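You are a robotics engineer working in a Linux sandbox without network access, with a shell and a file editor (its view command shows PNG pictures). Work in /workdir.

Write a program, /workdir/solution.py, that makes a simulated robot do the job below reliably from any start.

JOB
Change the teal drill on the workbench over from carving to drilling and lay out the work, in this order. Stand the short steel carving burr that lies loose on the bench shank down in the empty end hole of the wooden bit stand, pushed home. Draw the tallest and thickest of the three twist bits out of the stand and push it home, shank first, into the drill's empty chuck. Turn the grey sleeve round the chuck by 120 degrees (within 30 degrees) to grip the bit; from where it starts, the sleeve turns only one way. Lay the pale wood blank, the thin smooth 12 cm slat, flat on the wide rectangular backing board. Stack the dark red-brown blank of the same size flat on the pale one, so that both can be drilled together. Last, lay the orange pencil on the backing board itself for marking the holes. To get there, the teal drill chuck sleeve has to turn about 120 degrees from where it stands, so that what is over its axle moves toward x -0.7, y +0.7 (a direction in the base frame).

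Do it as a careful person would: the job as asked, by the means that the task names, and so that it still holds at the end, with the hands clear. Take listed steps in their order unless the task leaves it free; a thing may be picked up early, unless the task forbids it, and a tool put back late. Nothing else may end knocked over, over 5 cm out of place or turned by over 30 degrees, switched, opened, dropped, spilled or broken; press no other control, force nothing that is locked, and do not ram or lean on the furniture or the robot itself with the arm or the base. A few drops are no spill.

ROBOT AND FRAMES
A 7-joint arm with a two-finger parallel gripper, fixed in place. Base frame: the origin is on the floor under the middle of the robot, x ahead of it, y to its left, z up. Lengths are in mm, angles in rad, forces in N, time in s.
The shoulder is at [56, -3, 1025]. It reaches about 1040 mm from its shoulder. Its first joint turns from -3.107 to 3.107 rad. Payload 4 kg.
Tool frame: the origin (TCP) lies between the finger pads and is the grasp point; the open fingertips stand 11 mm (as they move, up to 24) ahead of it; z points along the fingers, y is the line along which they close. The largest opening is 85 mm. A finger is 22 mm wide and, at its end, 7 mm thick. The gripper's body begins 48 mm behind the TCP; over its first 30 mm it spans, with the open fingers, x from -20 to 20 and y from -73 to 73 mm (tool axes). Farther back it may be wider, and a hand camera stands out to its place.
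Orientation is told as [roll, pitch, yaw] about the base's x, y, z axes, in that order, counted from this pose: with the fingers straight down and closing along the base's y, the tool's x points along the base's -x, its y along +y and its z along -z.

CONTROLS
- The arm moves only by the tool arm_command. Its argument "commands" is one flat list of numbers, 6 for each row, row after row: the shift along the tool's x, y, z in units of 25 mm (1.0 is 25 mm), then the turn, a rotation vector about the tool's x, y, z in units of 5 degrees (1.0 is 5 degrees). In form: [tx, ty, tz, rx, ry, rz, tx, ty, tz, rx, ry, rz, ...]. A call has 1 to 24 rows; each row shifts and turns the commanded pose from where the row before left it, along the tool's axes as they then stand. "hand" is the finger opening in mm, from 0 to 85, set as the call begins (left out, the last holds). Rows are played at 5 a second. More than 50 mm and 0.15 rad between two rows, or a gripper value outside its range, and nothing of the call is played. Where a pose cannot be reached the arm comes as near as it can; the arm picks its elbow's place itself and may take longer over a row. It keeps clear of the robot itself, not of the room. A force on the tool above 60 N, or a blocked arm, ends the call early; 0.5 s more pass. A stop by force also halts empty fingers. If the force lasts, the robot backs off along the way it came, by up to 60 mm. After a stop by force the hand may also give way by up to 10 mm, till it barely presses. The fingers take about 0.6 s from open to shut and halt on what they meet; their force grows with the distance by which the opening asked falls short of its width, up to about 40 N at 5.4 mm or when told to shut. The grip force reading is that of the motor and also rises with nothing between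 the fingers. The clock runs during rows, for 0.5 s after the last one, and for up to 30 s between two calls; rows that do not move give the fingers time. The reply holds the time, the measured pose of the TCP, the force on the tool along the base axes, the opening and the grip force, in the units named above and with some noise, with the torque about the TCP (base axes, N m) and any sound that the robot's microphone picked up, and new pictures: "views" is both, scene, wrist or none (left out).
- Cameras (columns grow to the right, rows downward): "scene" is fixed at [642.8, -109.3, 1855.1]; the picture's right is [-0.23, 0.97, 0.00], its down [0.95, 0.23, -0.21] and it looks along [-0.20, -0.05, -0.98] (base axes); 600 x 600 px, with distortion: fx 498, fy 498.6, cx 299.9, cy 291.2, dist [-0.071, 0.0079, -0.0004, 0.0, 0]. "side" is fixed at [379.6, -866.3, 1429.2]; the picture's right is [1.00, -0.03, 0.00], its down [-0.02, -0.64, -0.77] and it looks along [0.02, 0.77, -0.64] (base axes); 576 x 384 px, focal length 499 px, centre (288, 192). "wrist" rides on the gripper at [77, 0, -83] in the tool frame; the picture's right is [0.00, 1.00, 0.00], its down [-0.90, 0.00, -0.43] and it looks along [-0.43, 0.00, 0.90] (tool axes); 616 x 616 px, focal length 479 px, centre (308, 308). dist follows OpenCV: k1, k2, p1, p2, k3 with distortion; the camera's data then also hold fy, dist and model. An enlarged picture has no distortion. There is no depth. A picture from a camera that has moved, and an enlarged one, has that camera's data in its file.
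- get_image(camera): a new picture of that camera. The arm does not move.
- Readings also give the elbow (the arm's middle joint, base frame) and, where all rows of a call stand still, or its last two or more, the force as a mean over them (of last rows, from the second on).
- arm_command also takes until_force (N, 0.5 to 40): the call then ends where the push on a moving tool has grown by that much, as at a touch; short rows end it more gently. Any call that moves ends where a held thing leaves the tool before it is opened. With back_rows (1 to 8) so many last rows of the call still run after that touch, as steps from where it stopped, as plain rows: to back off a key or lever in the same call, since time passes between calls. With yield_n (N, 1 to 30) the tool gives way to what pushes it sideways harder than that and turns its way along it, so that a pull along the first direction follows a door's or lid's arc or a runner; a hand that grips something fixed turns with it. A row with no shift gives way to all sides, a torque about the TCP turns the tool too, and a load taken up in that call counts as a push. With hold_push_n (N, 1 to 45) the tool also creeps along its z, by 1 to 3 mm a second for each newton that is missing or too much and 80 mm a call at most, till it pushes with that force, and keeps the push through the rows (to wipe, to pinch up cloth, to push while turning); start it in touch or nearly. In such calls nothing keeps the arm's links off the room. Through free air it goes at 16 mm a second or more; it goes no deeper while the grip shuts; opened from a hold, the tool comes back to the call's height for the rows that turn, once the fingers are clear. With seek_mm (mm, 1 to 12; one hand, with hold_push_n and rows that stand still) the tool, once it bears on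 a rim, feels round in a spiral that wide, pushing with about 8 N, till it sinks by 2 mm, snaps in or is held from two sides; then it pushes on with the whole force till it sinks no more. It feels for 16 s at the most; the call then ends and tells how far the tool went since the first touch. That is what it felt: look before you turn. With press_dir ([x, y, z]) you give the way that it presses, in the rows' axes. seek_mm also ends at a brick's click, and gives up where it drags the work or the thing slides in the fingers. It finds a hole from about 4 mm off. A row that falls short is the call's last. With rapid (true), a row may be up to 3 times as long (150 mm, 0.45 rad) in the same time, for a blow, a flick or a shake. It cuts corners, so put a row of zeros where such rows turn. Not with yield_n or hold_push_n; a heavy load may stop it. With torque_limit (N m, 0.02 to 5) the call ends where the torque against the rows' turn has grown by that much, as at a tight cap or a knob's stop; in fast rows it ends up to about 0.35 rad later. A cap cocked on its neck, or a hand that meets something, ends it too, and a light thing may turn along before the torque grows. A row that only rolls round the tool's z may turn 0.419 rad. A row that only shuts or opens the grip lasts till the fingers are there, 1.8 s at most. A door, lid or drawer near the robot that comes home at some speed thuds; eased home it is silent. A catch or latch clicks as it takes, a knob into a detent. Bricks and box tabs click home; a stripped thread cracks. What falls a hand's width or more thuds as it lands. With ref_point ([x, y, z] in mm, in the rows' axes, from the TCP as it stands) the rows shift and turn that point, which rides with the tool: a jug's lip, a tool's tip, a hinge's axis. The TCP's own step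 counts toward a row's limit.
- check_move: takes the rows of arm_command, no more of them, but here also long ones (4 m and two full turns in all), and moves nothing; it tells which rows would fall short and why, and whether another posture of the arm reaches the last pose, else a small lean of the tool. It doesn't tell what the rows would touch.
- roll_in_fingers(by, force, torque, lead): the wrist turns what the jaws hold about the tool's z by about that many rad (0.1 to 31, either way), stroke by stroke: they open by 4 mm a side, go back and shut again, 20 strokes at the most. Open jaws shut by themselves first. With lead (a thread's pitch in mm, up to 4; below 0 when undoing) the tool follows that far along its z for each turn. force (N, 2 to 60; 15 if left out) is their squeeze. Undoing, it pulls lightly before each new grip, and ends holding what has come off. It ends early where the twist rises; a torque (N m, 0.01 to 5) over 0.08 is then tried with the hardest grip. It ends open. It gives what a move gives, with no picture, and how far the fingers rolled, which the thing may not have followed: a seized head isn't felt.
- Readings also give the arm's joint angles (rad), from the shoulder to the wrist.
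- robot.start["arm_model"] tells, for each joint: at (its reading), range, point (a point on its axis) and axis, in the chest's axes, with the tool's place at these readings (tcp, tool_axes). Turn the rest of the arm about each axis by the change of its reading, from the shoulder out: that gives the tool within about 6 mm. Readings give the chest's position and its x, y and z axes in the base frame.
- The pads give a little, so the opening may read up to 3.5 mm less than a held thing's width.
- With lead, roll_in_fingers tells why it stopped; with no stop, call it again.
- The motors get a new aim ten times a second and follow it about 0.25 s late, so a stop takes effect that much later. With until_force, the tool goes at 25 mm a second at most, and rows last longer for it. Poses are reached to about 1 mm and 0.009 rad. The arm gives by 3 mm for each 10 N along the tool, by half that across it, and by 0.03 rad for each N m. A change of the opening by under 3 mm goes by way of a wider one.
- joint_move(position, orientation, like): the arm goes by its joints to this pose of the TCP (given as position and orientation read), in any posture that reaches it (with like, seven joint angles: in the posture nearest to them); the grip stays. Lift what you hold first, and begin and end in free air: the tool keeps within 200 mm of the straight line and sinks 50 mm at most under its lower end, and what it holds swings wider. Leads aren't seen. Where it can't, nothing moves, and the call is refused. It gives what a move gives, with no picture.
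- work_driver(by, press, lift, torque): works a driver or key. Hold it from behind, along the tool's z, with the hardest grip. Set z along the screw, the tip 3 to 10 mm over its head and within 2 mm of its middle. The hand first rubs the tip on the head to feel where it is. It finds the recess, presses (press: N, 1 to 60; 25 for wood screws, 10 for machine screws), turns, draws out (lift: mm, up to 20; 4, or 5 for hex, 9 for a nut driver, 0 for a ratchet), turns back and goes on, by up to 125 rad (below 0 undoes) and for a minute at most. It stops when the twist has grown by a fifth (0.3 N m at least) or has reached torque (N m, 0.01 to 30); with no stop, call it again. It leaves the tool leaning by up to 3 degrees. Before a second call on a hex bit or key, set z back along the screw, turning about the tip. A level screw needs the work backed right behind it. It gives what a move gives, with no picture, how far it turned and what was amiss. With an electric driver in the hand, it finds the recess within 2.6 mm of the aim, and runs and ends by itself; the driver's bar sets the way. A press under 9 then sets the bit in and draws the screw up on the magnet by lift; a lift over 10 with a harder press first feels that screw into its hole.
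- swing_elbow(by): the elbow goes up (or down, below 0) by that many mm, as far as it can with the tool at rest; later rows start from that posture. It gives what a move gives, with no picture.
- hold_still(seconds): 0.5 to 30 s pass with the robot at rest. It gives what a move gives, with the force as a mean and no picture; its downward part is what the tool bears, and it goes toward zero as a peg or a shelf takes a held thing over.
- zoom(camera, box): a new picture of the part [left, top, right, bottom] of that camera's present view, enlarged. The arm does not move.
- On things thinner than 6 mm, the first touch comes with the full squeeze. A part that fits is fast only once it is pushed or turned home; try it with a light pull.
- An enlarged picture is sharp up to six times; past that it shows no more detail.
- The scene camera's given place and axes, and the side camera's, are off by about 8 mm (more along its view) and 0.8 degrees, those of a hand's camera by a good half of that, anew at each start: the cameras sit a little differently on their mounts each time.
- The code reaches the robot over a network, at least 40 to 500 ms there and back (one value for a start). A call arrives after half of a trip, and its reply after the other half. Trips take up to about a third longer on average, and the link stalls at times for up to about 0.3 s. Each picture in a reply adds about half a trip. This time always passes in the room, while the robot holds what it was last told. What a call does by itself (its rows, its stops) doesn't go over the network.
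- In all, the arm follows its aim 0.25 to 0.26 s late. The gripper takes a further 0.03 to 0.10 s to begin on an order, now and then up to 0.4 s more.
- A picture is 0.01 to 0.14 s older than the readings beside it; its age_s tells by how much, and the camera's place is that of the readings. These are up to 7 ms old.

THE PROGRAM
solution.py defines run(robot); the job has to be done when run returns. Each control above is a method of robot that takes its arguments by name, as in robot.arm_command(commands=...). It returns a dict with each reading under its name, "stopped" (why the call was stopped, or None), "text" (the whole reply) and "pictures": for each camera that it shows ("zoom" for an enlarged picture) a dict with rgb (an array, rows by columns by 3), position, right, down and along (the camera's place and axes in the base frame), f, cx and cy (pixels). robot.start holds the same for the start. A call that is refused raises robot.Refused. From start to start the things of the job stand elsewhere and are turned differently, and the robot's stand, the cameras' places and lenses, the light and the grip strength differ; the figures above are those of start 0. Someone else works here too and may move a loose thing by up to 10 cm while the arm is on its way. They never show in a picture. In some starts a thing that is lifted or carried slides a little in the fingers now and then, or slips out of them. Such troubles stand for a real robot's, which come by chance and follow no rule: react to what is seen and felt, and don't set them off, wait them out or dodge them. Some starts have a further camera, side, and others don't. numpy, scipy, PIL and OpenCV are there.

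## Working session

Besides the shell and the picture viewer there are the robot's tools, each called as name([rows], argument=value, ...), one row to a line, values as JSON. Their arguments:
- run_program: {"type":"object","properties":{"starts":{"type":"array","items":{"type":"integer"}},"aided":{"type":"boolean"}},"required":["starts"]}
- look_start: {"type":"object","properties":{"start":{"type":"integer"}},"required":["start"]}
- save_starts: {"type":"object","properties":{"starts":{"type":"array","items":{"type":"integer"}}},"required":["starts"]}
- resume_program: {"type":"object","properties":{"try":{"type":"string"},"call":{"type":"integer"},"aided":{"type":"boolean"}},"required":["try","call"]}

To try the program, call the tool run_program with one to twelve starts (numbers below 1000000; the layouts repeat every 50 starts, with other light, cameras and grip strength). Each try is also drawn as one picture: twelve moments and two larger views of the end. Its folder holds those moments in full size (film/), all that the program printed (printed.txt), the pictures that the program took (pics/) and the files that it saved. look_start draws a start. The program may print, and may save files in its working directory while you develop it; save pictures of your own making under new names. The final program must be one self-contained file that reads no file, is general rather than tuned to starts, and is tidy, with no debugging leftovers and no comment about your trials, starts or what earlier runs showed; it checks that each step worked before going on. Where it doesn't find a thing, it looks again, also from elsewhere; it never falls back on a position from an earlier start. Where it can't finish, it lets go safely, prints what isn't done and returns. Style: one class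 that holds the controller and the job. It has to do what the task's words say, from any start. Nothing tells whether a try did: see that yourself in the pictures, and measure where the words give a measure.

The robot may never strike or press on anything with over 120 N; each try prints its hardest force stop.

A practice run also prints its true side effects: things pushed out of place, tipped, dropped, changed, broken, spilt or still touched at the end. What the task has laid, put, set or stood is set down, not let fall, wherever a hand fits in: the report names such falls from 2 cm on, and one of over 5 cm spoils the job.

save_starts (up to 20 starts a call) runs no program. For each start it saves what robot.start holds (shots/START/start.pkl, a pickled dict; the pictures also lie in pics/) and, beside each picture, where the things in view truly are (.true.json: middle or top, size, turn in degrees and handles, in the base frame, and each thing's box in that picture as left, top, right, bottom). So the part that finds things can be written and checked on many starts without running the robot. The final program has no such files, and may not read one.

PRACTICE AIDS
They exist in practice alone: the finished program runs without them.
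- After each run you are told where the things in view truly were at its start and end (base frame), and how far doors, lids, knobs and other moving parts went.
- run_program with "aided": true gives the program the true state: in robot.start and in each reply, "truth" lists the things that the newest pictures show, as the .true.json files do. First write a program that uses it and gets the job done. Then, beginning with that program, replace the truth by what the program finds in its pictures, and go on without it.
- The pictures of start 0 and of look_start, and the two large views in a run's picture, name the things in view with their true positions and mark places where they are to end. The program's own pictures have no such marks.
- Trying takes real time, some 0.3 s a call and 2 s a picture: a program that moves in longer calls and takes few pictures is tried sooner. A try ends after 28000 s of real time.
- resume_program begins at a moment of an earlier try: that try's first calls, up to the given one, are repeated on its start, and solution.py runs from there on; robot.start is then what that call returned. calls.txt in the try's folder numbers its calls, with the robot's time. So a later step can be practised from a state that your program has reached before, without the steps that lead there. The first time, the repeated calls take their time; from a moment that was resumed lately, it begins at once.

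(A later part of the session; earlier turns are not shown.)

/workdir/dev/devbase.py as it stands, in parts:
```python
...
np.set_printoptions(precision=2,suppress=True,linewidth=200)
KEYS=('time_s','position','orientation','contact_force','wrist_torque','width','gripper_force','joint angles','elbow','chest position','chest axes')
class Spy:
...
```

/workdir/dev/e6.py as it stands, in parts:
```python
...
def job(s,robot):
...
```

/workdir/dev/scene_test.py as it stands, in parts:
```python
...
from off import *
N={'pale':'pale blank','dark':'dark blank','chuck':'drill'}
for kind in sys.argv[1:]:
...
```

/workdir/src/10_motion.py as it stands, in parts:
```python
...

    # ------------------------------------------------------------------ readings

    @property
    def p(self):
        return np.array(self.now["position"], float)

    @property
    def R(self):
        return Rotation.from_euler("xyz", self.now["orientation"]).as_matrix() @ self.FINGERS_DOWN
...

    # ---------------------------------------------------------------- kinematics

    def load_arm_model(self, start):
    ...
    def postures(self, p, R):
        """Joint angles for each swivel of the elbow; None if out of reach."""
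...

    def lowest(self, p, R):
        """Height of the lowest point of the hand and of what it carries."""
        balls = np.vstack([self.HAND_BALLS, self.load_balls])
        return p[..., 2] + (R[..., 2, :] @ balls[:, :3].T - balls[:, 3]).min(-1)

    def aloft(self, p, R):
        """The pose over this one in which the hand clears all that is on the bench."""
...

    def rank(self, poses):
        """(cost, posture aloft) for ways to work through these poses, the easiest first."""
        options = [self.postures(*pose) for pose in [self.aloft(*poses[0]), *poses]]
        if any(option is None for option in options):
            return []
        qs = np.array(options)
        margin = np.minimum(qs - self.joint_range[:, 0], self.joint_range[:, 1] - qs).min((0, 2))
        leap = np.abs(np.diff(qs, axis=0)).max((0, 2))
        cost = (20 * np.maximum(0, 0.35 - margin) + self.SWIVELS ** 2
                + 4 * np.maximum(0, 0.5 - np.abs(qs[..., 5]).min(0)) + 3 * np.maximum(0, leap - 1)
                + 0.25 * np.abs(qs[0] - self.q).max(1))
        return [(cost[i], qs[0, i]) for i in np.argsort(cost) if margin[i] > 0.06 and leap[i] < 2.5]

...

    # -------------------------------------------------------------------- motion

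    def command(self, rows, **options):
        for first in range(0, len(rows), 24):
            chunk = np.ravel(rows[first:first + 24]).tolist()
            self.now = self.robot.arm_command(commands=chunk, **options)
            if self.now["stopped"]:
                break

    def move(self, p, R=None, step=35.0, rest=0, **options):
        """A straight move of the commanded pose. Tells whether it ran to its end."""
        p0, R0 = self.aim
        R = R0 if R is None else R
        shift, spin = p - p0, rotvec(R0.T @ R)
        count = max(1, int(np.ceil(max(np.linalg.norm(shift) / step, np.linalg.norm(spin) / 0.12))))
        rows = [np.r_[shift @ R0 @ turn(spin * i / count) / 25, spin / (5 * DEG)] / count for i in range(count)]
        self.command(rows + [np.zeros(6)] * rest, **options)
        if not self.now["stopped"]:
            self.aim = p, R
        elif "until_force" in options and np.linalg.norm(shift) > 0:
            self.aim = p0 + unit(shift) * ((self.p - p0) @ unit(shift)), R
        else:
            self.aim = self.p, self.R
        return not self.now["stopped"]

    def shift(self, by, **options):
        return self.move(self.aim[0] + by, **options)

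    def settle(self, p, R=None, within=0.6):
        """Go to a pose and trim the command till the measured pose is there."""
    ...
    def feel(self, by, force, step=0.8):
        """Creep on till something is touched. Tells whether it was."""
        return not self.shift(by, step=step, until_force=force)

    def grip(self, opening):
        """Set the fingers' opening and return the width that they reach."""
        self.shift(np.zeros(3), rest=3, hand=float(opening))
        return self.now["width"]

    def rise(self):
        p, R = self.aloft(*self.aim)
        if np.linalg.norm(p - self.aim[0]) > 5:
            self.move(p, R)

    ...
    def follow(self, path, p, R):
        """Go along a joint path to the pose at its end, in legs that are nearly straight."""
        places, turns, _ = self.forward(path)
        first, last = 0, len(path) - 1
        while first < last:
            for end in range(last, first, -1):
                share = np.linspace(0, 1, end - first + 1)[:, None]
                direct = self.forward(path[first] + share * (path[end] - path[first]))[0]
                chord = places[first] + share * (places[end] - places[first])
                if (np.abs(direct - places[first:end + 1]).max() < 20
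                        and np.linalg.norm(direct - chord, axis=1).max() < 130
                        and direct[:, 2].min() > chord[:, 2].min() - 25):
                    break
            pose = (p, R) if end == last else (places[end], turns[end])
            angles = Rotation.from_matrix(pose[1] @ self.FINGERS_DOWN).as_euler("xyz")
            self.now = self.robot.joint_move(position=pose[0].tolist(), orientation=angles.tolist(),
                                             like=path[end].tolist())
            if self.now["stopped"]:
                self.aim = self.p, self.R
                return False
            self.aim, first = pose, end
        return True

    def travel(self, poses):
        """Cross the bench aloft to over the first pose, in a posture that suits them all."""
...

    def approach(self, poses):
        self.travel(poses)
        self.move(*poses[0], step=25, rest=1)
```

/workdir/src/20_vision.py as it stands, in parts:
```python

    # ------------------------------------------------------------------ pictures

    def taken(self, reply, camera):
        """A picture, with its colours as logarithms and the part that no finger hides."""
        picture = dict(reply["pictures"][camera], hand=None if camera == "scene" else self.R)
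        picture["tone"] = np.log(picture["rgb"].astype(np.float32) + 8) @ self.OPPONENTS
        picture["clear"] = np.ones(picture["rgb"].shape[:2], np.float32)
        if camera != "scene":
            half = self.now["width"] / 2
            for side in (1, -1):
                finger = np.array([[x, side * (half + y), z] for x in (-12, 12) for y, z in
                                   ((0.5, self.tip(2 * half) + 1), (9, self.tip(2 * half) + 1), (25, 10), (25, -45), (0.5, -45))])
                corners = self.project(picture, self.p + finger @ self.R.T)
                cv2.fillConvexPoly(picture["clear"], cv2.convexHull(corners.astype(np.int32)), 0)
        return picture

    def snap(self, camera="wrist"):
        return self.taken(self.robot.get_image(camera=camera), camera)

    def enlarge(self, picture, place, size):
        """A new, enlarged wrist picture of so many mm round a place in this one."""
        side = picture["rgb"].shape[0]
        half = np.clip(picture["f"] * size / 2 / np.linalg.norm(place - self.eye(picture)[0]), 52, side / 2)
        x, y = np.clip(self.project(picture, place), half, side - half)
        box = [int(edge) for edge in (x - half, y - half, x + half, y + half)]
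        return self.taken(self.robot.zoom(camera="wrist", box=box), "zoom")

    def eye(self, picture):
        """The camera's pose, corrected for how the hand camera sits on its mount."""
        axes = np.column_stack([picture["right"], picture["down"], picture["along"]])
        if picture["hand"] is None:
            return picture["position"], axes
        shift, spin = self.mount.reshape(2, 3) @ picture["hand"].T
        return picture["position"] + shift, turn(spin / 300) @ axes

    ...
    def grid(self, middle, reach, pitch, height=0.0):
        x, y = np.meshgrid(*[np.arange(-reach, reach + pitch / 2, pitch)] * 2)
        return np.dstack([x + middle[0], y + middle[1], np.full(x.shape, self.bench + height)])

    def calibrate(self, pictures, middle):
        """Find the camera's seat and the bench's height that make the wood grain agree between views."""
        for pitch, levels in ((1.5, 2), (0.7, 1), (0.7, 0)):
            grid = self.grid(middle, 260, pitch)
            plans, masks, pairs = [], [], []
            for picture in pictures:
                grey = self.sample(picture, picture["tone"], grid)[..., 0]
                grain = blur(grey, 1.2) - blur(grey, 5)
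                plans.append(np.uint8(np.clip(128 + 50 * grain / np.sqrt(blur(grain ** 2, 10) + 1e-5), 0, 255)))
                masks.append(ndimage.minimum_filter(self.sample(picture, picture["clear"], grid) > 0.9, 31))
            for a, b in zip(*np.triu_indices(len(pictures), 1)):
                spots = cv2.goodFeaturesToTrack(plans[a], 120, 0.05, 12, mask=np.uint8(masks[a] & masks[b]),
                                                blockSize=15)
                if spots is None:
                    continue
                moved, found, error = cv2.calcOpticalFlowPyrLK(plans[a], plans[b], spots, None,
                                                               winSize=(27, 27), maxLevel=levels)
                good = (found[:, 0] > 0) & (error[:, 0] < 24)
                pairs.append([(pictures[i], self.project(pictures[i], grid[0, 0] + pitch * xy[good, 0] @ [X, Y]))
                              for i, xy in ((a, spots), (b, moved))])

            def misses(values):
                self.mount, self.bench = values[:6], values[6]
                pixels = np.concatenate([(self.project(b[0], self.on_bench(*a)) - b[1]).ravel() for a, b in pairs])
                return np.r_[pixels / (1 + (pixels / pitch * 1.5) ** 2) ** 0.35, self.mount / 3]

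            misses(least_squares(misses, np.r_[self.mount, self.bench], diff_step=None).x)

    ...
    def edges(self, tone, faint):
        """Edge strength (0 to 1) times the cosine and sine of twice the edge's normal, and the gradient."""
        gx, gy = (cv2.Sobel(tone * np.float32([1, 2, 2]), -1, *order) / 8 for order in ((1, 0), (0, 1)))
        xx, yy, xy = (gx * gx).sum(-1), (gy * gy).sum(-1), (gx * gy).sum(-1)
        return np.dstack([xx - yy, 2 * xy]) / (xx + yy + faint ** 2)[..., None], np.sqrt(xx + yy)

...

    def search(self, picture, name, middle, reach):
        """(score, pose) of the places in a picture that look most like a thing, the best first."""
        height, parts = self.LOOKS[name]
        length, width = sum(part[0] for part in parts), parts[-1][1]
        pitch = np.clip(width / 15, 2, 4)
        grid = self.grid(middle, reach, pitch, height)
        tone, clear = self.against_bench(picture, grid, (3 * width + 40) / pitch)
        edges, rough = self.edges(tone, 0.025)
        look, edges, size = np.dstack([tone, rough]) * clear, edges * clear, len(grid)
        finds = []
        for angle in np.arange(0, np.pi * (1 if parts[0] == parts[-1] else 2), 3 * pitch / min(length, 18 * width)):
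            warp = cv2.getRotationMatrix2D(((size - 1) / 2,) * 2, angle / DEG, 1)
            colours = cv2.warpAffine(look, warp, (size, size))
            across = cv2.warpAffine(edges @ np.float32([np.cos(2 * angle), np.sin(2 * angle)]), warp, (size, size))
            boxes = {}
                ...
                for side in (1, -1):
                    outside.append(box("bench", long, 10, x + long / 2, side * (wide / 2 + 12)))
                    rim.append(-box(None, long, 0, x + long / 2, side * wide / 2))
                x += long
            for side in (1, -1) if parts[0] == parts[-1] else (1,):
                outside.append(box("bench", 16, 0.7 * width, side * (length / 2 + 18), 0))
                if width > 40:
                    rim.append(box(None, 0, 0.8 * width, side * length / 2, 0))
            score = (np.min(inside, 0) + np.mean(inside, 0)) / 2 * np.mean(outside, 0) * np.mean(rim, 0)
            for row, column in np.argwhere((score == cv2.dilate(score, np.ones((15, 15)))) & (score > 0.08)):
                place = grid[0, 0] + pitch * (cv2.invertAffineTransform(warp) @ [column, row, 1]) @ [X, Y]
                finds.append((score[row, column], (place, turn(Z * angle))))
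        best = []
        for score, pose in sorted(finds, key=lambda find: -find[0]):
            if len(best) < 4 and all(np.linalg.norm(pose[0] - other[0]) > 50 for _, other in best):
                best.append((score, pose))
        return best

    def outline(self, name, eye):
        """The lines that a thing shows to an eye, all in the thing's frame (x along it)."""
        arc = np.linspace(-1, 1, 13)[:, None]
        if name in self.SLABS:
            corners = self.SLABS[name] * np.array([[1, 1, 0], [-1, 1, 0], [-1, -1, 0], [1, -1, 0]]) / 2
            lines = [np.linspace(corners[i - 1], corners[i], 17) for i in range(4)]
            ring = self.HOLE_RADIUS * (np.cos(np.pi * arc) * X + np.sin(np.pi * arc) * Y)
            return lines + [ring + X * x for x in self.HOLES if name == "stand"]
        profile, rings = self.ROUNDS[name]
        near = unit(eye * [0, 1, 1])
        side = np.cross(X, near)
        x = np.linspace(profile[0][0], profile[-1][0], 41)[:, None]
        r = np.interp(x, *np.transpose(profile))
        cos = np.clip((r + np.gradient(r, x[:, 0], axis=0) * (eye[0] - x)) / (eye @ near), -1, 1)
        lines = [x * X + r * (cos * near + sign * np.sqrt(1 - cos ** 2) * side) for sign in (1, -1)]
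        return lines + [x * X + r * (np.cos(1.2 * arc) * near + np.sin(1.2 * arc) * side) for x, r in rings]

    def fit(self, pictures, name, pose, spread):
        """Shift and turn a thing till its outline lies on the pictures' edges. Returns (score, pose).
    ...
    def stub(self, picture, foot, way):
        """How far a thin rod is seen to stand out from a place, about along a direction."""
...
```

```bash
cd /workdir && cp -r src /tmp/src_backup && cat > src/00_head.py <<'EOF'
"""Change a drill over from carving to drilling and lay out the work.

Lengths are in mm, angles in rad and forces in N, in the robot's base frame
unless a name says otherwise. A pose is a pair (position, rotation matrix).
A thing's x axis runs along it; a slab's pose is the middle of its top face.
"""
from itertools import product

import cv2
import numpy as np
from scipy import ndimage
from scipy.optimize import least_squares
from scipy.spatial.transform import Rotation

X, Y, Z = np.eye(3)
DEG = np.pi / 180


def unit(v):
    v = np.asarray(v, float)
    return v / np.linalg.norm(v, axis=-1, keepdims=True)


def turn(rotvec):
    return Rotation.from_rotvec(rotvec).as_matrix()


def rotvec(matrix):
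    return Rotation.from_matrix(matrix).as_rotvec()


def between(a, b):
    """The angle between two rotations."""
    return np.arccos(np.clip((np.trace(a.T @ b) - 1) / 2, -1, 1))


def heading(angle):
    return np.array([np.cos(angle), np.sin(angle), 0.0])


def bearing(v):
    return np.arctan2(v[1], v[0])


def level(v):
    """The horizontal direction of v."""
    return unit(v * [1, 1, 0])


def frame(z, x):
    """The rotation with this z axis and an x axis as near to x as can be."""
    z = unit(z)
    x = unit(x - z * (x @ z))
    return np.column_stack([x, np.cross(z, x), z])


def compose(outer, inner):
    return outer[0] + outer[1] @ inner[0], outer[1] @ inner[1]


def inverse(pose):
    return -pose[0] @ pose[1], pose[1].T


def along(pose, x):
    """The point at x on a thing's long axis."""
    return pose[0] + pose[1][:, 0] * x


def blur(layer, sigma):
    return cv2.GaussianBlur(layer, (0, 0), max(sigma, 0.01))


class DrillChangeover:
    """The arm's controller, what it sees, and the job."""

    # The hand, in the tool frame; balls are (x, y, z, radius).
    FINGERS_DOWN = np.diag([-1.0, 1.0, -1.0])
    HAND_BALLS = np.array([[0, 35, 5, 22], [0, -35, 5, 22], [0, 52, -55, 22], [0, -52, -55, 22],
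                           [77, 0, -90, 35], [0, 0, -100, 42], [55, 0, -175, 45], [0, 0, -175, 48],
                           [0, 0, -245, 48], [0, 0, -310, 58]], float)
    PAD = 11.0              # half the width of a finger
    HEADROOM = 160.0        # of the hand over the bench while it travels
    SWIVELS = np.arange(-70, 71, 10) * DEG
    TRIES = 6               # for each step of the job
EOF
cat > src/05_things.py <<'EOF'

    # Length, width and height of the things.
    SIZES = {"board": (360, 130, 22), "pale blank": (120, 45, 18), "dark blank": (120, 45, 18),
             "stand": (125, 50, 34), "pencil": (140, 7.6, 7), "burr": (52, 6, 6), "bit": (98, 6, 6),
             "drill": (160, 42, 70)}
    SLABS = ("board", "pale blank", "dark blank", "stand")
    # Round things: their profile (place along, radius), and the rings that show on them.
    ROUNDS = {
        "burr": ([(-26, 3), (12, 3), (15, 3.3), (19, 2.8), (23, 1.4), (26, 0)], [(-26, 2.7), (12, 2.8)]),
        "bit": ([(-49, 3), (47, 3), (49, 0)], [(-49, 2.7), (-15, 3)]),
        "shank": ([(-49, 2.93), (-15, 2.93)], [(-49, 2.7), (-15, 3)]),
        "pencil": ([(-70, 3.8), (54, 3.8), (70, 0.5)], [(-70, 3.6)]),
        "drill": ([(-1, 21.5), (24, 21.5), (31, 21), (65, 21), (66, 17.2), (72, 17), (78, 15.8), (85, 10)],
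                  [(38.7, 20.6), (55, 20.6)]),
    }
    # Boxes (middle, size) that the hand keeps out of, besides a thing's own size.
    BULK = {"stand": [((0, 0, 20), (90, 6, 40)), ((0, 0, 36), (34, 6, 72))],
            "drill": [((-110, 0, 0), (220, 80, 80))]}
    HOLES, HOLE_RADIUS, HOLE_DEPTH = (-42, -14, 14, 42), 4.5, 26.0
    SLEEVE, CHUCK_MOUTH, CHUCK_DEPTH = 46.0, 90.0, 34.0
    SLEEVE_TURN = 120 * DEG

    # Brightness, redness and yellowness from red, green and blue.
    OPPONENTS = np.float32([[1 / 3, 1, 0], [1 / 3, -1, 1], [1 / 3, 0, -1]])
    # Usual value and spread of these, against the bench's wood, and of the roughness.
    COLOURS = {
        "bench": ((-0.03, 0, 0, 0.03), (0.25, 0.03, 0.03, 0.05)),
        "board": ((0.08, 0, 0.03, 0.02), (0.08, 0.03, 0.025, 0.03)),
        "pale": ((0.21, 0.02, 0.08, 0.035), (0.12, 0.06, 0.04, 0.03)),
        "dark": ((-0.18, 0.14, 0.05, 0.025), (0.12, 0.03, 0.04, 0.03)),
        "stand": ((-0.19, 0.05, 0.06, 0.095), (0.15, 0.025, 0.03, 0.03)),
        "orange": ((0.05, 0.05, 0.25, 0.2), (0.2, 0.08, 0.09, 0.12)),
        "steel": ((-0.04, -0.065, -0.095, 0.21), (0.25, 0.03, 0.04, 0.1)),
        "sleeve": ((-0.35, -0.085, -0.115, 0.14), (0.15, 0.03, 0.04, 0.08)),
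        "gearbox": ((0.25, -0.12, -0.16, 0.09), (0.2, 0.04, 0.05, 0.06)),
        "teal": ((-0.05, -0.14, -0.12, 0.12), (0.15, 0.04, 0.04, 0.06)),
    }
    # Things from above: the score of a good likeness, and their parts (length, width, colour).
    LOOKS = {
        "board": (0.7, [(120, 130, "board")] * 3),
        "pale blank": (0.65, [(40, 45, "pale")] * 3),
        "dark blank": (0.65, [(40, 45, "dark")] * 3),
        "stand": (0.62, [(42, 50, "stand")] * 3),
        "pencil": (0.6, [(44, 8, "orange")] * 3),
        "burr": (0.7, [(24, 6, "steel")] * 2),
        "bit": (0.7, [(32, 6, "steel")] * 3),
        "drill": (0.25, [(40, 74, "teal"), (40, 66, "gearbox"), (30, 44, "gearbox"), (36, 42, "sleeve"),
                         (16, 31, "steel")]),
    }

    # Ways to grip a lying thing: the sides that the camera may be on, the hand's pitch (camera up
    # above 0), the place along the thing, and the skew of the jaws. The best come first.
    GRIPS = {
        "burr": ((1,), (-15, -12, -9, -6, -20, -25), (-2,), (0,)),
        "bit": ((-1,), (10, 0, 20, 30, -10), (20,), (0,)),
        "pale blank": ((1, -1), (0, 15, 30, 45), (0, 20, -20), (0, 15, -15, 30, -30)),
        "dark blank": ((1, -1), (0, 15, 30, 45), (0, 20, -20), (0, 15, -15, 30, -30)),
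        "pencil": ((1, -1), (0, 15, 30, 45, 55), (0, 35, -35), (0, 15, -15, 30, -30, 45, -45)),
    }

    def __init__(self, robot):
        self.robot, self.now = robot, robot.start
        self.load_arm_model(robot.start)
        self.aim = self.p, self.R
        camera = robot.start["pictures"]["wrist"]
        self.lens, self.sight = (camera["position"] - self.p) @ self.R, camera["along"] @ self.R
        self.mount = np.zeros(6)    # how the hand camera is off its given seat
        self.bench = 800.0          # a workbench's height, measured anew with the camera's seat
        self.album = []             # the looks taken so far
        self.things = {}            # the poses of the things that stand or lie
        self.last_seen = {}
        self.balked = []            # poses at which the hand met something
        self.hold(None)
        self.haven = None           # the hand's pose in which to put down what it holds
        self.at_hole = None         # the hand's pose in which the burr is in its hole
        self.turned = 0.0
EOF
python3 - <<'EOF'
import re
s=open('/workdir/src/10_motion.py').read()
s='\n'+s[s.index('    # ------------------------------------------------------------------ readings'):]
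s=s.replace('''    @property
    def q(self):''','''    @property
    def hand(self):
        return self.p, self.R

    @property
    def q(self):''')
s=s.replace('''    # ---------------------------------------------------------------- kinematics
''','''    def hold(self, name, seat=None):
        """Keep in mind what the fingers hold, and its pose in the tool frame."""
        self.held, self.seat, self.load_balls = name, seat, np.zeros((0, 4))
        if name:
            length, width, _ = self.SIZES[name]
            self.load_balls = np.array([[*along(seat, x), width / 2] for x in (-length / 2, length / 2)])
            self.things.pop(name, None)

    def note(self, reply):
        """Keep a reply's readings, and notice when the held thing is gone."""
        self.now, name = reply, self.held
        if name:
            self.last_seen[name] = compose(self.hand, self.seat)[0]
            if reply["width"] < 0.55 * self.SIZES[name][1] or "held thing left" in (reply["stopped"] or ""):
                self.aim = self.hand
                self.hold(None)
                raise RuntimeError(f"the {name} slipped out of the fingers")

    # ---------------------------------------------------------------- kinematics
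''')
s=s.replace('''    def lowest(self, p, R):''','''    def tip(self, opening):
        """How far the fingertips stand ahead of the TCP."""
        return np.interp(opening, [25, 55, 70, 85], [24, 20.2, 16.5, 11])

    def lowest(self, p, R):''')
a=s.index('    def rank(self'); b=s.index('    # -------------------------------------------------------------------- motion')
s=s[:a]+'''    def clash(self, p, R, opening):
        """A penalty for how near the hand comes to the bench and the known things on it."""
        fingers = [[x, side * (opening / 2 + y), self.tip(opening) - z, radius] for side in (1, -1)
                   for x, y, z, radius in ((7, 4, 5, 4), (-7, 4, 5, 4), (0, 12, 32, 12))]
        balls = np.vstack([fingers, self.HAND_BALLS[2:]])
        middles = p + balls[:, :3] @ R.T
        gaps = [(middles[:, 2] - self.bench - balls[:, 3])[len(fingers):].min()]
        for name, (place, axes) in self.things.items():
            body = -Z * self.SIZES[name][2] / 2 * (name in self.SLABS), self.SIZES[name]
            for middle, size in [body, *self.BULK.get(name, [])]:
                if place[2] + middle[2] + size[2] / 2 > middles[:, 2].min() - 4:
                    outside = np.abs((middles - place) @ axes - middle) - np.divide(size, 2)
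                    gaps.append((np.linalg.norm(np.maximum(outside, 0), axis=1) - balls[:, 3]).min())
        return np.interp(gaps, [-20, 0, 3, 12], [60, 12, 2, 0]).sum()

    def rank(self, poses):
        """(cost, posture aloft) for ways to work through these poses, the easiest first."""
        options = []
        for pose in [*poses[::-1], self.aloft(*poses[0])]:
            options.insert(0, self.postures(*pose))
            if options[0] is None:
                return []
        qs = np.array(options)
        margin = np.minimum(qs - self.joint_range[:, 0], self.joint_range[:, 1] - qs).min((0, 2))
        leap = np.abs(np.diff(qs, axis=0)).max((0, 2))
        p, R = poses[-1]
        near, far = (np.hypot(*(place - self.shoulder)[:2]) for place in (p, p - R[:, 2] * self.links[2]))
        balked = sum(np.linalg.norm(p - other[0]) < 60 and between(R, other[1]) < 0.3 for other in self.balked)
        cost = (20 * np.maximum(0, 0.35 - margin) + self.SWIVELS ** 2 + 6 * max(0, 0.65 - qs[..., 3].min())
                + 4 * np.maximum(0, 0.5 - np.abs(qs[..., 5]).min(0)) + 3 * np.maximum(0, leap - 1)
                + 0.25 * np.abs(qs[0] - self.q).max(1) + max(0, far - max(near + 60, 500)) / 40 + 4 * balked)
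        return [(cost[i], qs[0, i]) for i in np.argsort(cost) if margin[i] > 0.06 and leap[i] < 2.5]

    def cheapest(self, plans):
        """Of (penalty, poses, ...) plans the one that suits the arm best, and its cost."""
        best, least = None, np.inf
        for plan in sorted(plans, key=lambda plan: plan[0]):
            if plan[0] >= least:
                break
            for cost, _ in self.rank(plan[1])[:1]:
                if plan[0] + cost < least:
                    best, least = plan, plan[0] + cost
        return best, least

    def easiest(self, plans):
        plan, _ = self.cheapest(plans)
        if plan is None:
            raise RuntimeError("the arm cannot reach it")
        return plan[1:]

'''+s[b:]
s=s.replace("self.now = self.robot.arm_command(commands=chunk, **options)","self.note(self.robot.arm_command(commands=chunk, **options))")
s=s.replace("""            self.now = self.robot.joint_move(position=pose[0].tolist(), orientation=angles.tolist(),
                                             like=path[end].tolist())""","""            self.note(self.robot.joint_move(position=pose[0].tolist(), orientation=angles.tolist(),
                                            like=path[end].tolist()))""")
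s=s.replace("self.aim = self.p, self.R","self.aim = self.hand")
a=s.index('    def approach(self')
s=s[:a]+'''    def approach(self, poses):
        """Go to the first of these poses, the last of the way ready to stop at a touch."""
        p, R = poses[0]
        if np.linalg.norm(p - self.aim[0]) > 50 or between(R, self.aim[1]) > 0.4:
            self.travel(poses)
        if not self.move(p, R, step=10, until_force=7.0):
            self.balked.append(poses[-1])
            raise RuntimeError("something is in the hand's way")
'''
open('/workdir/src/10_motion.py','w').write(s)

s=open('/workdir/src/20_vision.py').read()
s=s.replace(", diff_step=None","")
s=s.replace('''                finger = np.array([[x, side * (half + y), z] for x in (-12, 12) for y, z in
                                   ((0.5, self.tip(2 * half) + 1), (9, self.tip(2 * half) + 1), (25, 10), (25, -45), (0.5, -45))])''','''                finger = np.array([[x, side * (half + y), z] for x in (-12, 12)
                                   for y, z in ((0.5, tip), (9, tip), (25, 10), (25, -45), (0.5, -45))])''')
s=s.replace('''            half = self.now["width"] / 2
''','''            half, tip = self.now["width"] / 2, self.tip(self.now["width"]) + 1
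''')
s=s.replace('''        height, parts = self.LOOKS[name]
''','''        good, parts = self.LOOKS[name]
''')
s=s.replace("grid = self.grid(middle, reach, pitch, height)\n        tone, clear","grid = self.grid(middle, reach, pitch, self.height(name))\n        tone, clear")
s=s.replace('''            score = (np.min(inside, 0) + np.mean(inside, 0)) / 2 * np.mean(outside, 0) * np.mean(rim, 0)
            for row, column in np.argwhere((score == cv2.dilate(score, np.ones((15, 15)))) & (score > 0.08)):''','''            score = (np.min(inside, 0) + np.mean(inside, 0)) / 2 * np.mean(outside, 0) * np.mean(rim, 0) / good
            for row, column in np.argwhere((score == cv2.dilate(score, np.ones((15, 15)))) & (score > 0.15)):''')
s=s.replace('''    def search(self, picture''','''    def height(self, name):
        """How high a thing's pose is over what it rests on."""
        return self.SIZES[name][2] / (1 if name in self.SLABS else 2)

    def search(self, picture''')
s=s.replace("corners = self.SLABS[name] *","corners = self.SIZES[name] *")
open('/workdir/src/20_vision.py','w').write(s.rstrip('\n')+'\n')
EOF
cat > src/25_looking.py <<'EOF'

    # ------------------------------------------------------------------- looking

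    def viewpoint(self, place, distance, azimuth, lean):
        """The hand's pose for a look at a place, the line of sight leaning so much from the vertical."""
        side, tilt = heading(azimuth), np.arcsin(-self.sight[0]) - lean
        R = frame(side * np.sin(tilt) - Z * np.cos(tilt), side)
        p, ray = place - R @ (self.lens + self.sight * distance), R @ self.sight
        return p + ray / ray[2] * max(0.0, self.bench + 130 - self.lowest(p, R)), R

    def look(self, place, distance, unlike=(), azimuths=range(0, 360, 20), leans=(0, 12, -12, 25, -25, -38)):
        """A wrist picture of a place, from where it is easy and unlike these other pictures."""
        plans = []
        for azimuth, lean in product(azimuths, leans):
            p, R = self.viewpoint(place, distance, azimuth * DEG, lean * DEG)
            alike = sum(4 * max(0, 1 - between(R, other["hand"]) / 1.3)
                        + 3 * max(0, 1 - np.linalg.norm(R @ self.sight - other["along"]) / 0.45) for other in unlike)
            plans.append((alike + (0 if unlike else abs(lean) / 8), [(p, R)]))
        self.approach(*self.easiest(plans))
        self.grip(85)
        self.album.append(self.snap())
        return self.album[-1]

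    def guesses(self, name):
        """Places at which to look for a thing, the likeliest first."""
        if name in self.last_seen:
            yield self.last_seen[name]
        scene = self.robot.start["pictures"]["scene"]
        middle = scene["position"] + scene["along"] * (self.bench - scene["position"][2]) / scene["along"][2]
        work = [place for place, _ in self.things.values()]
        ahead, doubtful = bearing(np.mean(work or [middle], 0) - self.shoulder), []
        for aside in (0, 60 * DEG, -60 * DEG):
            if aside:
                place = self.shoulder * [1, 1, 0] + heading(ahead + aside) * 400 + Z * (self.bench + 330)
                self.approach(*self.easiest([(0, [(place, frame(-Z, heading(a * DEG)))]) for a in range(0, 360, 30)]))
            for score, (place, _) in self.search(self.snap("scene"), name, middle, 660):
                score /= 1 + (min([np.linalg.norm(place - other) for other in work], default=0) / 480) ** 6
                if score > 0.62:
                    yield place
                else:
                    doubtful.append((score, place))
        yield from (place for _, place in sorted(doubtful, key=lambda guess: -guess[0])[:6])
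        for angle, reach in product((0, 30, -30, 60, -60), (600, 380)):
            yield self.shoulder * [1, 1, 0] + heading(ahead + angle * DEG) * reach + Z * self.bench

    def on_slab(self, name, place, margin=0.0):
        """Whether a place is over a slab, and so far from its edges."""
        local = (place - self.things[name][0]) @ self.things[name][1]
        return all(np.abs(local[:2]) < np.divide(self.SIZES[name][:2], 2) - margin)

    def support(self, name, place):
        """The height of what a thing at this place rests on."""
        return max([self.bench] + [self.things[other][0][2] for other in self.SLABS[:self.SLABS.index(name)
                    if name in self.SLABS else None] if other in self.things and self.on_slab(other, place)])

    def recognise(self, picture, name, place):
        """A thing's pose if this picture shows it near a place, else None."""
        poses = [self.things[name]] if name in self.things else []
        for likeness, (found, axes) in self.search(picture, name, place, 130 + self.SIZES[name][0] * 0.6)[:2]:
            eye, top = self.eye(picture)[0], self.support(name, found) + self.height(name)
            if likeness > 0.3:
                poses.append((eye + (found - eye) * (top - eye[2]) / (found[2] - eye[2]), axes))
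        for pose in poses:
            if name in self.SLABS or name == "drill":
                score, pose = self.fit([picture], name, pose, (5, 4, 1, 0, 0, 3))
            else:
                close = self.enlarge(picture, pose[0], self.SIZES[name][0] + 30)
                fits = [self.fit([close], name, (pose[0], pose[1] @ turn(Z * flip)), (5, 2, 0.5, 0, 0, 4))
                        for flip in (0, np.pi)]
                score, pose = max(fits, key=lambda fit: fit[0])
            if score > self.SURE:
                return pose
        return None

    SURE = 0.33

    def find(self, name):
        """Look for a thing till the wrist camera shows it, and return its pose."""
        tried = []
        for place in self.guesses(name):
            place = place * [1, 1, 0] + Z * self.bench
            if sum(np.linalg.norm(place - other) < 40 for other in tried) > 1:
                continue
            try:
                picture = self.look(place, 270 + self.SIZES[name][0] * 0.4,
                                    unlike=[self.album[-1]] if tried else ())
            except RuntimeError:
                continue
            tried.append(place)
            pose = self.recognise(picture, name, place)
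            if pose:
                self.things[name], self.last_seen[name] = pose, pose[0]
                return pose
        self.things.pop(name, None)
        raise RuntimeError(f"the {name} is nowhere to be seen")

    def measure(self, name, x):
        """Take a thing's pose closely, round the point x along it, from several sides. Returns the pictures."""
        pose = self.find(name)
        place, pictures, close = along(pose, x), [self.album[-1]], []
        for distance, aside in ((250, 0), (330, 50), (250, 0), (290, -50)):
            pictures.append(self.look(place + pose[1][:, 1] * aside, distance, unlike=pictures))
            close.append(self.enlarge(pictures[-1], place, 150))
        self.calibrate(self.album[-8:], place)
        _, pose = self.fit(pictures, name, pose, (4, 4, 2, 0, 0, 2))
        score, pose = self.fit(close, name, pose, (1, 1, 1, 0, 0, 1))
        if score < self.SURE:
            raise RuntimeError(f"the pictures of the {name} disagree")
        self.things[name] = pose
        return pictures

    def watch(self, name):
        """Check from close by that a thing still lies where it was, and return its pose."""
        picture = self.snap()
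        if name == "burr":
            picture = self.enlarge(picture, self.things[name][0], 70)
        score, pose = self.fit([picture], name, self.things[name], (2, 2, 0.3, 0, 0, 2))
        if score < self.SURE - 0.1:
            raise RuntimeError(f"the {name} is no longer where it was")
        self.things[name] = pose
        return pose

    def watch_load(self):
        """See whether the held thing has slid in the fingers, and keep how it sits now."""
        name, pose = self.held, compose(self.hand, self.seat)
        picture = self.snap()
        if name in ("burr", "bit"):
            picture = self.enlarge(picture, pose[0] if name == "burr" else along(pose, -28), 90)
        shape = "shank" if name == "bit" else name
        same, _ = self.fit([picture], shape, pose, (0.7, 0.5, 0.7, 0, 0.7, 0.5))
        score, slid = self.fit([picture], shape, pose, (5, 0.5, 5, 0, 7, 0.5 if name in ("burr", "bit") else 6))
        if score > max(same + 0.1, self.SURE):
            self.hold(name, compose(inverse(self.hand), slid))
EOF
cat > src/30_handling.py <<'EOF'

    # ------------------------------------------------------------------ handling

    def grasp(self, name, side, pitch, x, skew=0):
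        """The hand's pose in a lying thing's frame, with the fingertips down at its underside."""
        pitch = pitch * DEG
        R = turn(Z * skew * DEG) @ frame(side * X * np.sin(pitch) - Z * np.cos(pitch), side * X)
        low = -self.height(name) + self.PAD * abs(np.sin(pitch)) + 1.5 * (name in self.SLABS)
        return X * x + Z * low - R[:, 2] * self.tip(self.SIZES[name][1]), R

    def take(self, name, uses):
        """Pick a lying thing up so that it can be used; uses(seat) gives the plans for that."""
        pose, width = self.find(name), self.SIZES[name][1]
        del self.things[name]
        sides, pitches, places, skews = self.GRIPS[name]
        plans = []
        for side, pitch, x in product(sides, pitches, places):
            seat = inverse(self.grasp(name, side, pitch, x))
            penalty = 0.5 * pitches.index(pitch) + abs(x - places[0]) / 15 + self.cheapest(uses(seat))[1]
            for skew in skews:
                opening = (width + 2 * self.PAD * abs(np.sin(skew * DEG))) / np.cos(skew * DEG) + 14
                grasp = self.grasp(name, side, pitch, x, skew)
                p, R = compose(pose, grasp)
                plans.append((penalty + abs(skew) / 3 + self.clash(p, R, opening), [(p + Z * 45, R), (p, R)],
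                              grasp, seat, opening))
        self.things[name] = pose
        poses, grasp, seat, opening = self.easiest(plans)
        self.approach(poses)
        self.grip(opening)
        p, R = compose(self.watch(name), grasp)
        if not self.move(p + Z * 4, R, step=5, until_force=4.0):
            self.balked.append((p, R))
            raise RuntimeError(f"the fingers met something beside the {name}")
        p, R = compose(self.watch(name), grasp)
        self.settle(p + Z * 4, R, within=1.0)
        if name in self.SLABS:
            self.move(p, until_force=3.0)
        else:
            self.feel(-Z * 8, 2.5)
        self.haven = self.aim
        self.close_on(name, seat, opening)
        self.shift(Z * 50, step=12)

    def close_on(self, name, seat, opening):
        width = self.SIZES[name][1]
        if not 0.7 * width < self.grip(0) < max(1.15 * width + 1, opening - 12):
            self.grip(opening)
            raise RuntimeError(f"the fingers missed the {name}")
        self.hold(name, seat)

    def release(self):
        """Open the fingers a little, and return the thing's pose."""
        name, pose = self.held, compose(self.hand, self.seat)
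        self.hold(None)
        self.grip(min(85, self.now["width"] + 12))
        return pose

    def set_down(self, p, R):
        """Lower what is held to this pose of the hand till it rests. Tells whether it does."""
        return not self.move(p + Z * 4, R, step=5, until_force=3.0) or self.feel(-Z * 12, 3.0)

    def let_go(self):
        """Put down what is held, if anything, and take the hand up clear of the work."""
        if self.held:
            p, R = self.haven
            self.approach([(p + Z * 40, R), (p, R)])
            self.set_down(p, R)
            self.release()
        elif self.now["gripper_force"] > 5:
            self.grip(min(85, self.now["width"] + 12))
        self.rise()

    def alignments(self, name, seat, mouth, way, depths):
        """Plans for the hand with a rod's shank end at these depths in a hole, for each roll of the rod."""
        plans = []
        for roll in range(0, 360, 10):
            axes = turn(way * roll * DEG) @ frame(-way, X + Y + Z)[:, [2, 0, 1]]
            p, R = compose((mouth - way * self.SIZES[name][0] / 2, axes), inverse(seat))
            poses = [(p + way * depth, R) for depth in depths]
            plans.append((self.clash(*poses[-1], 20) + 3 * abs(R[2, 1]), poses))
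        return plans

    def insert(self, mouth, way, depth, enough):
        """Bring the held rod's shank into a hole, feeling round for it. Returns whether it touched the floor."""
        depths = (-22, 0, depth)
        self.approach(*self.easiest(self.alignments(self.held, self.seat, mouth, way, depths)))
        self.watch_load()
        poses, = self.easiest(self.alignments(self.held, self.seat, mouth, way, depths))
        self.approach(poses)
        p, R = poses[1]
        side = R[:, 1]
        back = 10.0
        for a, b in self.POKES:
            start = p + np.cross(way, side) * a + side * b
            self.settle(start - way * back, R)
            touched = self.feel(way * (back + depth), 2.5, step=1.0)
            for _ in range(5):
                sunk = (self.p - p) @ way
                if not touched or not 7 < sunk < enough:
                    break
                self.shift(way * 1.0, rest=3)
                self.shift(np.clip(0.4 * (self.force - way * (self.force @ way)), -1, 1) - way * 1.0)
                touched = self.feel(way * (depth - sunk), 3.5, step=1.0)
            sunk = (self.p - p) @ way
            if sunk >= enough:
                return touched
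            back = max(4.0 - sunk, 3.0)
            self.shift(-way * (sunk + back), step=5)
        raise RuntimeError(f"the {self.held} does not go into its hole")

    POKES = ((0, 0), (1.8, 0), (-1.8, 0), (0.9, 1.6), (-0.9, 1.6), (0.9, -1.6), (-0.9, -1.6),
             (3.6, 0), (-3.6, 0), (2.7, 1.6), (-2.7, 1.6), (2.7, -1.6), (-2.7, -1.6), (5.4, 0), (-5.4, 0))

    def layings(self, name, seat, spots):
        """Plans for the hand to lay a thing at one of these (penalty, pose) spots."""
        plans = []
        for penalty, spot in spots:
            for flip in (0, np.pi):
                p, R = compose((spot[0], spot[1] @ turn(Z * flip)), inverse(seat))
                plans.append((penalty + self.clash(p, R, self.SIZES[name][1] + 12), [(p + Z * 30, R), (p, R)]))
        return plans

    def lay(self, name, spots):
        """Lay a thing at one of these (penalty, pose) spots, and return where it is then seen."""
        self.take(name, lambda seat: self.layings(name, seat, spots))
        self.approach(*self.easiest(self.layings(name, self.seat, spots)))
        self.watch_load()
        poses, = self.easiest(self.layings(name, self.seat, spots))
        self.approach(poses)
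        if not self.set_down(*poses[1]):
            raise RuntimeError(f"there is nothing under the {name} to lay it on")
        place, axes = self.release()
        self.rise()
        place[2] = self.support(name, place) + self.height(name)
        self.things[name] = place, frame(Z, axes[:, 0])
        return self.find(name)
EOF
cat > src/40_job.py <<'EOF'

    # ------------------------------------------------------------------- the job

    def read_stand(self):
        """Look across the stand: the mouths of its holes, and how far something stands out of each."""
        pose = self.things["stand"]
        across = bearing(pose[1][:, 1]) / DEG + np.array([0, 12, -12, 180, 192, 168])
        picture = self.look(pose[0] + Z * 20, 260, azimuths=across, leans=(25, -25))
        score, pose = self.fit([picture], "stand", pose, (1, 1, 0, 0, 0, 0.5))
        if score < self.SURE:
            raise RuntimeError("the stand is no longer where it was")
        mouths = [along(self.things["stand"], x) for x in self.HOLES]
        return mouths, [self.stub(picture, along(pose, x), Z) for x in self.HOLES]

    def press_burr(self):
        """Grip the burr where it stands in its hole and push it home. Tells whether it was there."""
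        (p, R), self.at_hole = self.at_hole, None
        home = False
        for _ in range(3):
            self.grip(18)
            self.approach([(p + Z * 6 + level(R[:, 2]) * 7, R)])
            if self.grip(0) < 4:
                break
            home = self.feel(-Z * 6, 6.0)
            if home:
                break
        self.grip(18)
        self.shift(Z * 10 - level(R[:, 2]) * 25, step=10)
        return home

    def stand_burr(self):
        if self.at_hole and self.press_burr():
            return
        for name in ("stand", "drill", "burr"):
            if name not in self.last_seen:
                self.find(name)
        self.measure("stand", 0)
        mouths, stubs = self.read_stand()
        mouth = mouths[0] if stubs[0] < stubs[-1] else mouths[-1]
        if not min(stubs[0], stubs[-1]) < 40 < sorted(stubs)[1]:
            raise RuntimeError("it is not clear which end hole is empty")
        self.take("burr", lambda seat: self.alignments("burr", seat, mouth, -Z, (-22, 11)))
        self.at_hole = self.easiest(self.alignments("burr", self.seat, mouth, -Z, (-22, 11)))[0][-1]
        self.insert(mouth, -Z, 11, 9)
        self.at_hole = self.aim
        self.release()
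        if not self.press_burr():
            raise RuntimeError("the burr is not standing in its hole")

    def out_of_chuck(self):
        """Measure the drill, and see how far a bit stands out of its chuck."""
        pictures = self.measure("drill", self.SLEEVE)
        drill = self.things["drill"]
        return np.median([self.stub(picture, along(drill, self.CHUCK_MOUTH), drill[1][:, 0]) for picture in pictures])

    def draw_bit(self, mouth, way, out):
        """Grip the bit that stands so far out of a hole near its tip, and draw it out."""
        depth, tilt = self.SIZES["bit"][0] - out, turn(Y * 130 * DEG)
        seat = Z * 12 - tilt[:, 0] * 35, tilt
        poses, = self.easiest(self.alignments("bit", seat, mouth, way, (-20, depth)))
        p, R = poses[-1]
        self.approach([(p + Z * 40, R), (p, R), poses[0]])
        self.grip(24)
        self.approach([(p + Z * 2, R)])
        self.settle(p, within=1.0)
        self.close_on("bit", seat, 24)
        self.move(*poses[0], step=6)

    def chuck_bit(self):
        home = self.SIZES["bit"][0] - self.CHUCK_DEPTH
        out = self.out_of_chuck()
        if abs(out - home) < 5:
            return
        drill = self.things["drill"]
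        mouth, way = along(drill, self.CHUCK_MOUTH), -drill[1][:, 0]
        if out > home:
            self.draw_bit(mouth, way, out)
        else:
            mouths, stubs = self.read_stand()
            if max(stubs) > self.SIZES["bit"][0] - self.HOLE_DEPTH - 4:
                self.draw_bit(mouths[np.argmax(stubs)], -Z, self.SIZES["bit"][0] - self.HOLE_DEPTH)
            else:
                self.take("bit", lambda seat: self.alignments("bit", seat, mouth, way, (-22, self.CHUCK_DEPTH)))
        floor = (mouth - way * 30) * [1, 1, 0] + Z * (self.bench + 17)
        self.haven = self.easiest(self.alignments("bit", self.seat, floor, way, (0,)))[0][0]
        if not self.insert(mouth, way, self.CHUCK_DEPTH + 9, self.CHUCK_DEPTH - 5):
            self.shift(-way * (self.CHUCK_DEPTH + 25), step=8)
            raise RuntimeError("the bit missed the chuck")
        self.feel(way * 4, 5.0, step=0.5)
        self.release()
        self.shift(-self.R[:, 2] * 30, step=10)
        if abs(self.out_of_chuck() - home) > 5:
            raise RuntimeError("the bit is not home in the chuck")

    def turn_sleeve(self):
        if self.turned or self.balked:
            self.measure("drill", self.SLEEVE)
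        drill, stroke = self.things["drill"], self.SLEEVE_TURN / 4
        middle, axis = along(drill, self.SLEEVE), -drill[1][:, 0]

        def hand(pitch, roll):
            R = turn(axis * roll) @ frame(axis * np.sin(pitch) - Z * np.cos(pitch), axis)
            return middle - R[:, 2] * 12, R

        plans = []
        for pitch, roll in product(np.array([30, 45, 55]) * DEG, (0, -stroke / 2)):
            p, R = hand(pitch, roll)
            plans.append((2 * pitch + abs(roll), [(p + Z * 50, R), (p, R), hand(pitch, roll + stroke)], pitch, roll))
        poses, pitch, roll = self.easiest(plans)
        self.approach(poses)
        self.grip(56)
        self.approach([(poses[1][0] + Z * 2, poses[1][1])])
        while self.turned < self.SLEEVE_TURN - 8 * DEG:
            self.settle(*poses[1], within=1.0)
            if abs(self.grip(0) - self.SIZES["drill"][1]) > 4:
                raise RuntimeError("the fingers missed the sleeve")
            before = self.R
            free = self.move(*hand(pitch, roll + min(stroke, self.SLEEVE_TURN - self.turned)),
                             step=1.0, rest=1, torque_limit=0.8)
            self.turned += rotvec(self.R @ before.T) @ axis
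            self.grip(54)
            if not free:
                raise RuntimeError("the sleeve does not turn")
        self.move(*poses[1], step=2)

    def board_spots(self, name, yaws):
        """(penalty, pose) for ways in which a thing lies well on the board and clear of the blanks."""
        (length, width, _), spots = self.SIZES[name], []
        rim = np.array([[x, y, 0] for x in np.linspace(-0.5, 0.5, 7) for y in (-0.5, 0.5)]) * [length, width, 0]
        for x, y, yaw in product(range(-100, 101, 25), (0, 20, -20), yaws):
            pose = compose(self.things["board"], (np.array([x, y, self.height(name)]), turn(Z * yaw * DEG)))
            others = [other for other in ("pale blank", "dark blank") if other != name and other in self.things]
            if all(self.on_slab("board", point, 14) and not any(self.on_slab(other, point, -18) for other in others)
                   for point in pose[0] + rim @ pose[1].T):
                spots.append((np.linalg.norm(pose[0] - self.shoulder) / 50 + abs(y) / 20 + abs(yaw) / 30, pose))
        return spots

    def lies_on_board(self, name):
        pose, length = self.things[name], self.SIZES[name][0]
        return (all(self.on_slab("board", along(pose, x), self.SIZES[name][1] / 2) for x in (-length / 2, length / 2))
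                and abs(pose[0][2] - self.height(name) - self.things["board"][0][2]) < 4)

    def lay_pale(self):
        self.find("board")
        for name in ("pencil", "dark blank"):
            if name not in self.last_seen:
                self.find(name)
        self.lay("pale blank", self.board_spots("pale blank", (0,)))
        if not self.lies_on_board("pale blank"):
            raise RuntimeError("the pale blank is not flat on the board")

    def stack_dark(self):
        if "dark blank" not in self.things or not self.on_slab("pale blank", self.things["dark blank"][0]):
            self.find("pale blank")
        spot = compose(self.things["pale blank"], (Z * self.height("dark blank"), np.eye(3)))
        pose = self.lay("dark blank", [(0, spot)])
        if np.linalg.norm(pose[0] - spot[0]) > 6 or abs(pose[1][:, 0] @ spot[1][:, 1]) > 5 * DEG:
            raise RuntimeError("the dark blank is not square on the pale one")

    def lay_pencil(self):
        self.lay("pencil", self.board_spots("pencil", (0, 20, -20, 40, -40)))
        if not self.lies_on_board("pencil"):
            raise RuntimeError("the pencil is not on the board")

    def attempt(self, step):
        """Do a step, beginning it afresh after a setback. Tells whether it is done."""
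        for _ in range(self.TRIES):
            try:
                self.let_go()
                step()
                return True
            except Exception as setback:
                print(f"{step.__name__}: {setback}")
        return False

    def run(self):
        steps = [(self.stand_burr, "stand the burr in the bit stand"),
                 (self.chuck_bit, "push the thick bit into the chuck"),
                 (self.turn_sleeve, "turn the sleeve"),
                 (self.lay_pale, "lay the pale blank on the board"),
                 (self.stack_dark, "stack the dark blank on the pale one"),
                 (self.lay_pencil, "lay the pencil on the board")]
        while steps and self.attempt(steps[0][0]):
            steps.pop(0)
        self.attempt(self.rise)
        print("Not done: " + "; ".join(words for _, words in steps) if steps else "The job is done.")


def run(robot):
    DrillChangeover(robot).run()
EOF
cat src/*.py > /tmp/s.py && python3 -m pyflakes /tmp/s.py; python3 -c "import ast;ast.parse(open('/tmp/s.py').read())"; wc /tmp/s.py
```

```text
 1106  7028 56560 /tmp/s.py
python3.13: No module named pyflakes
```

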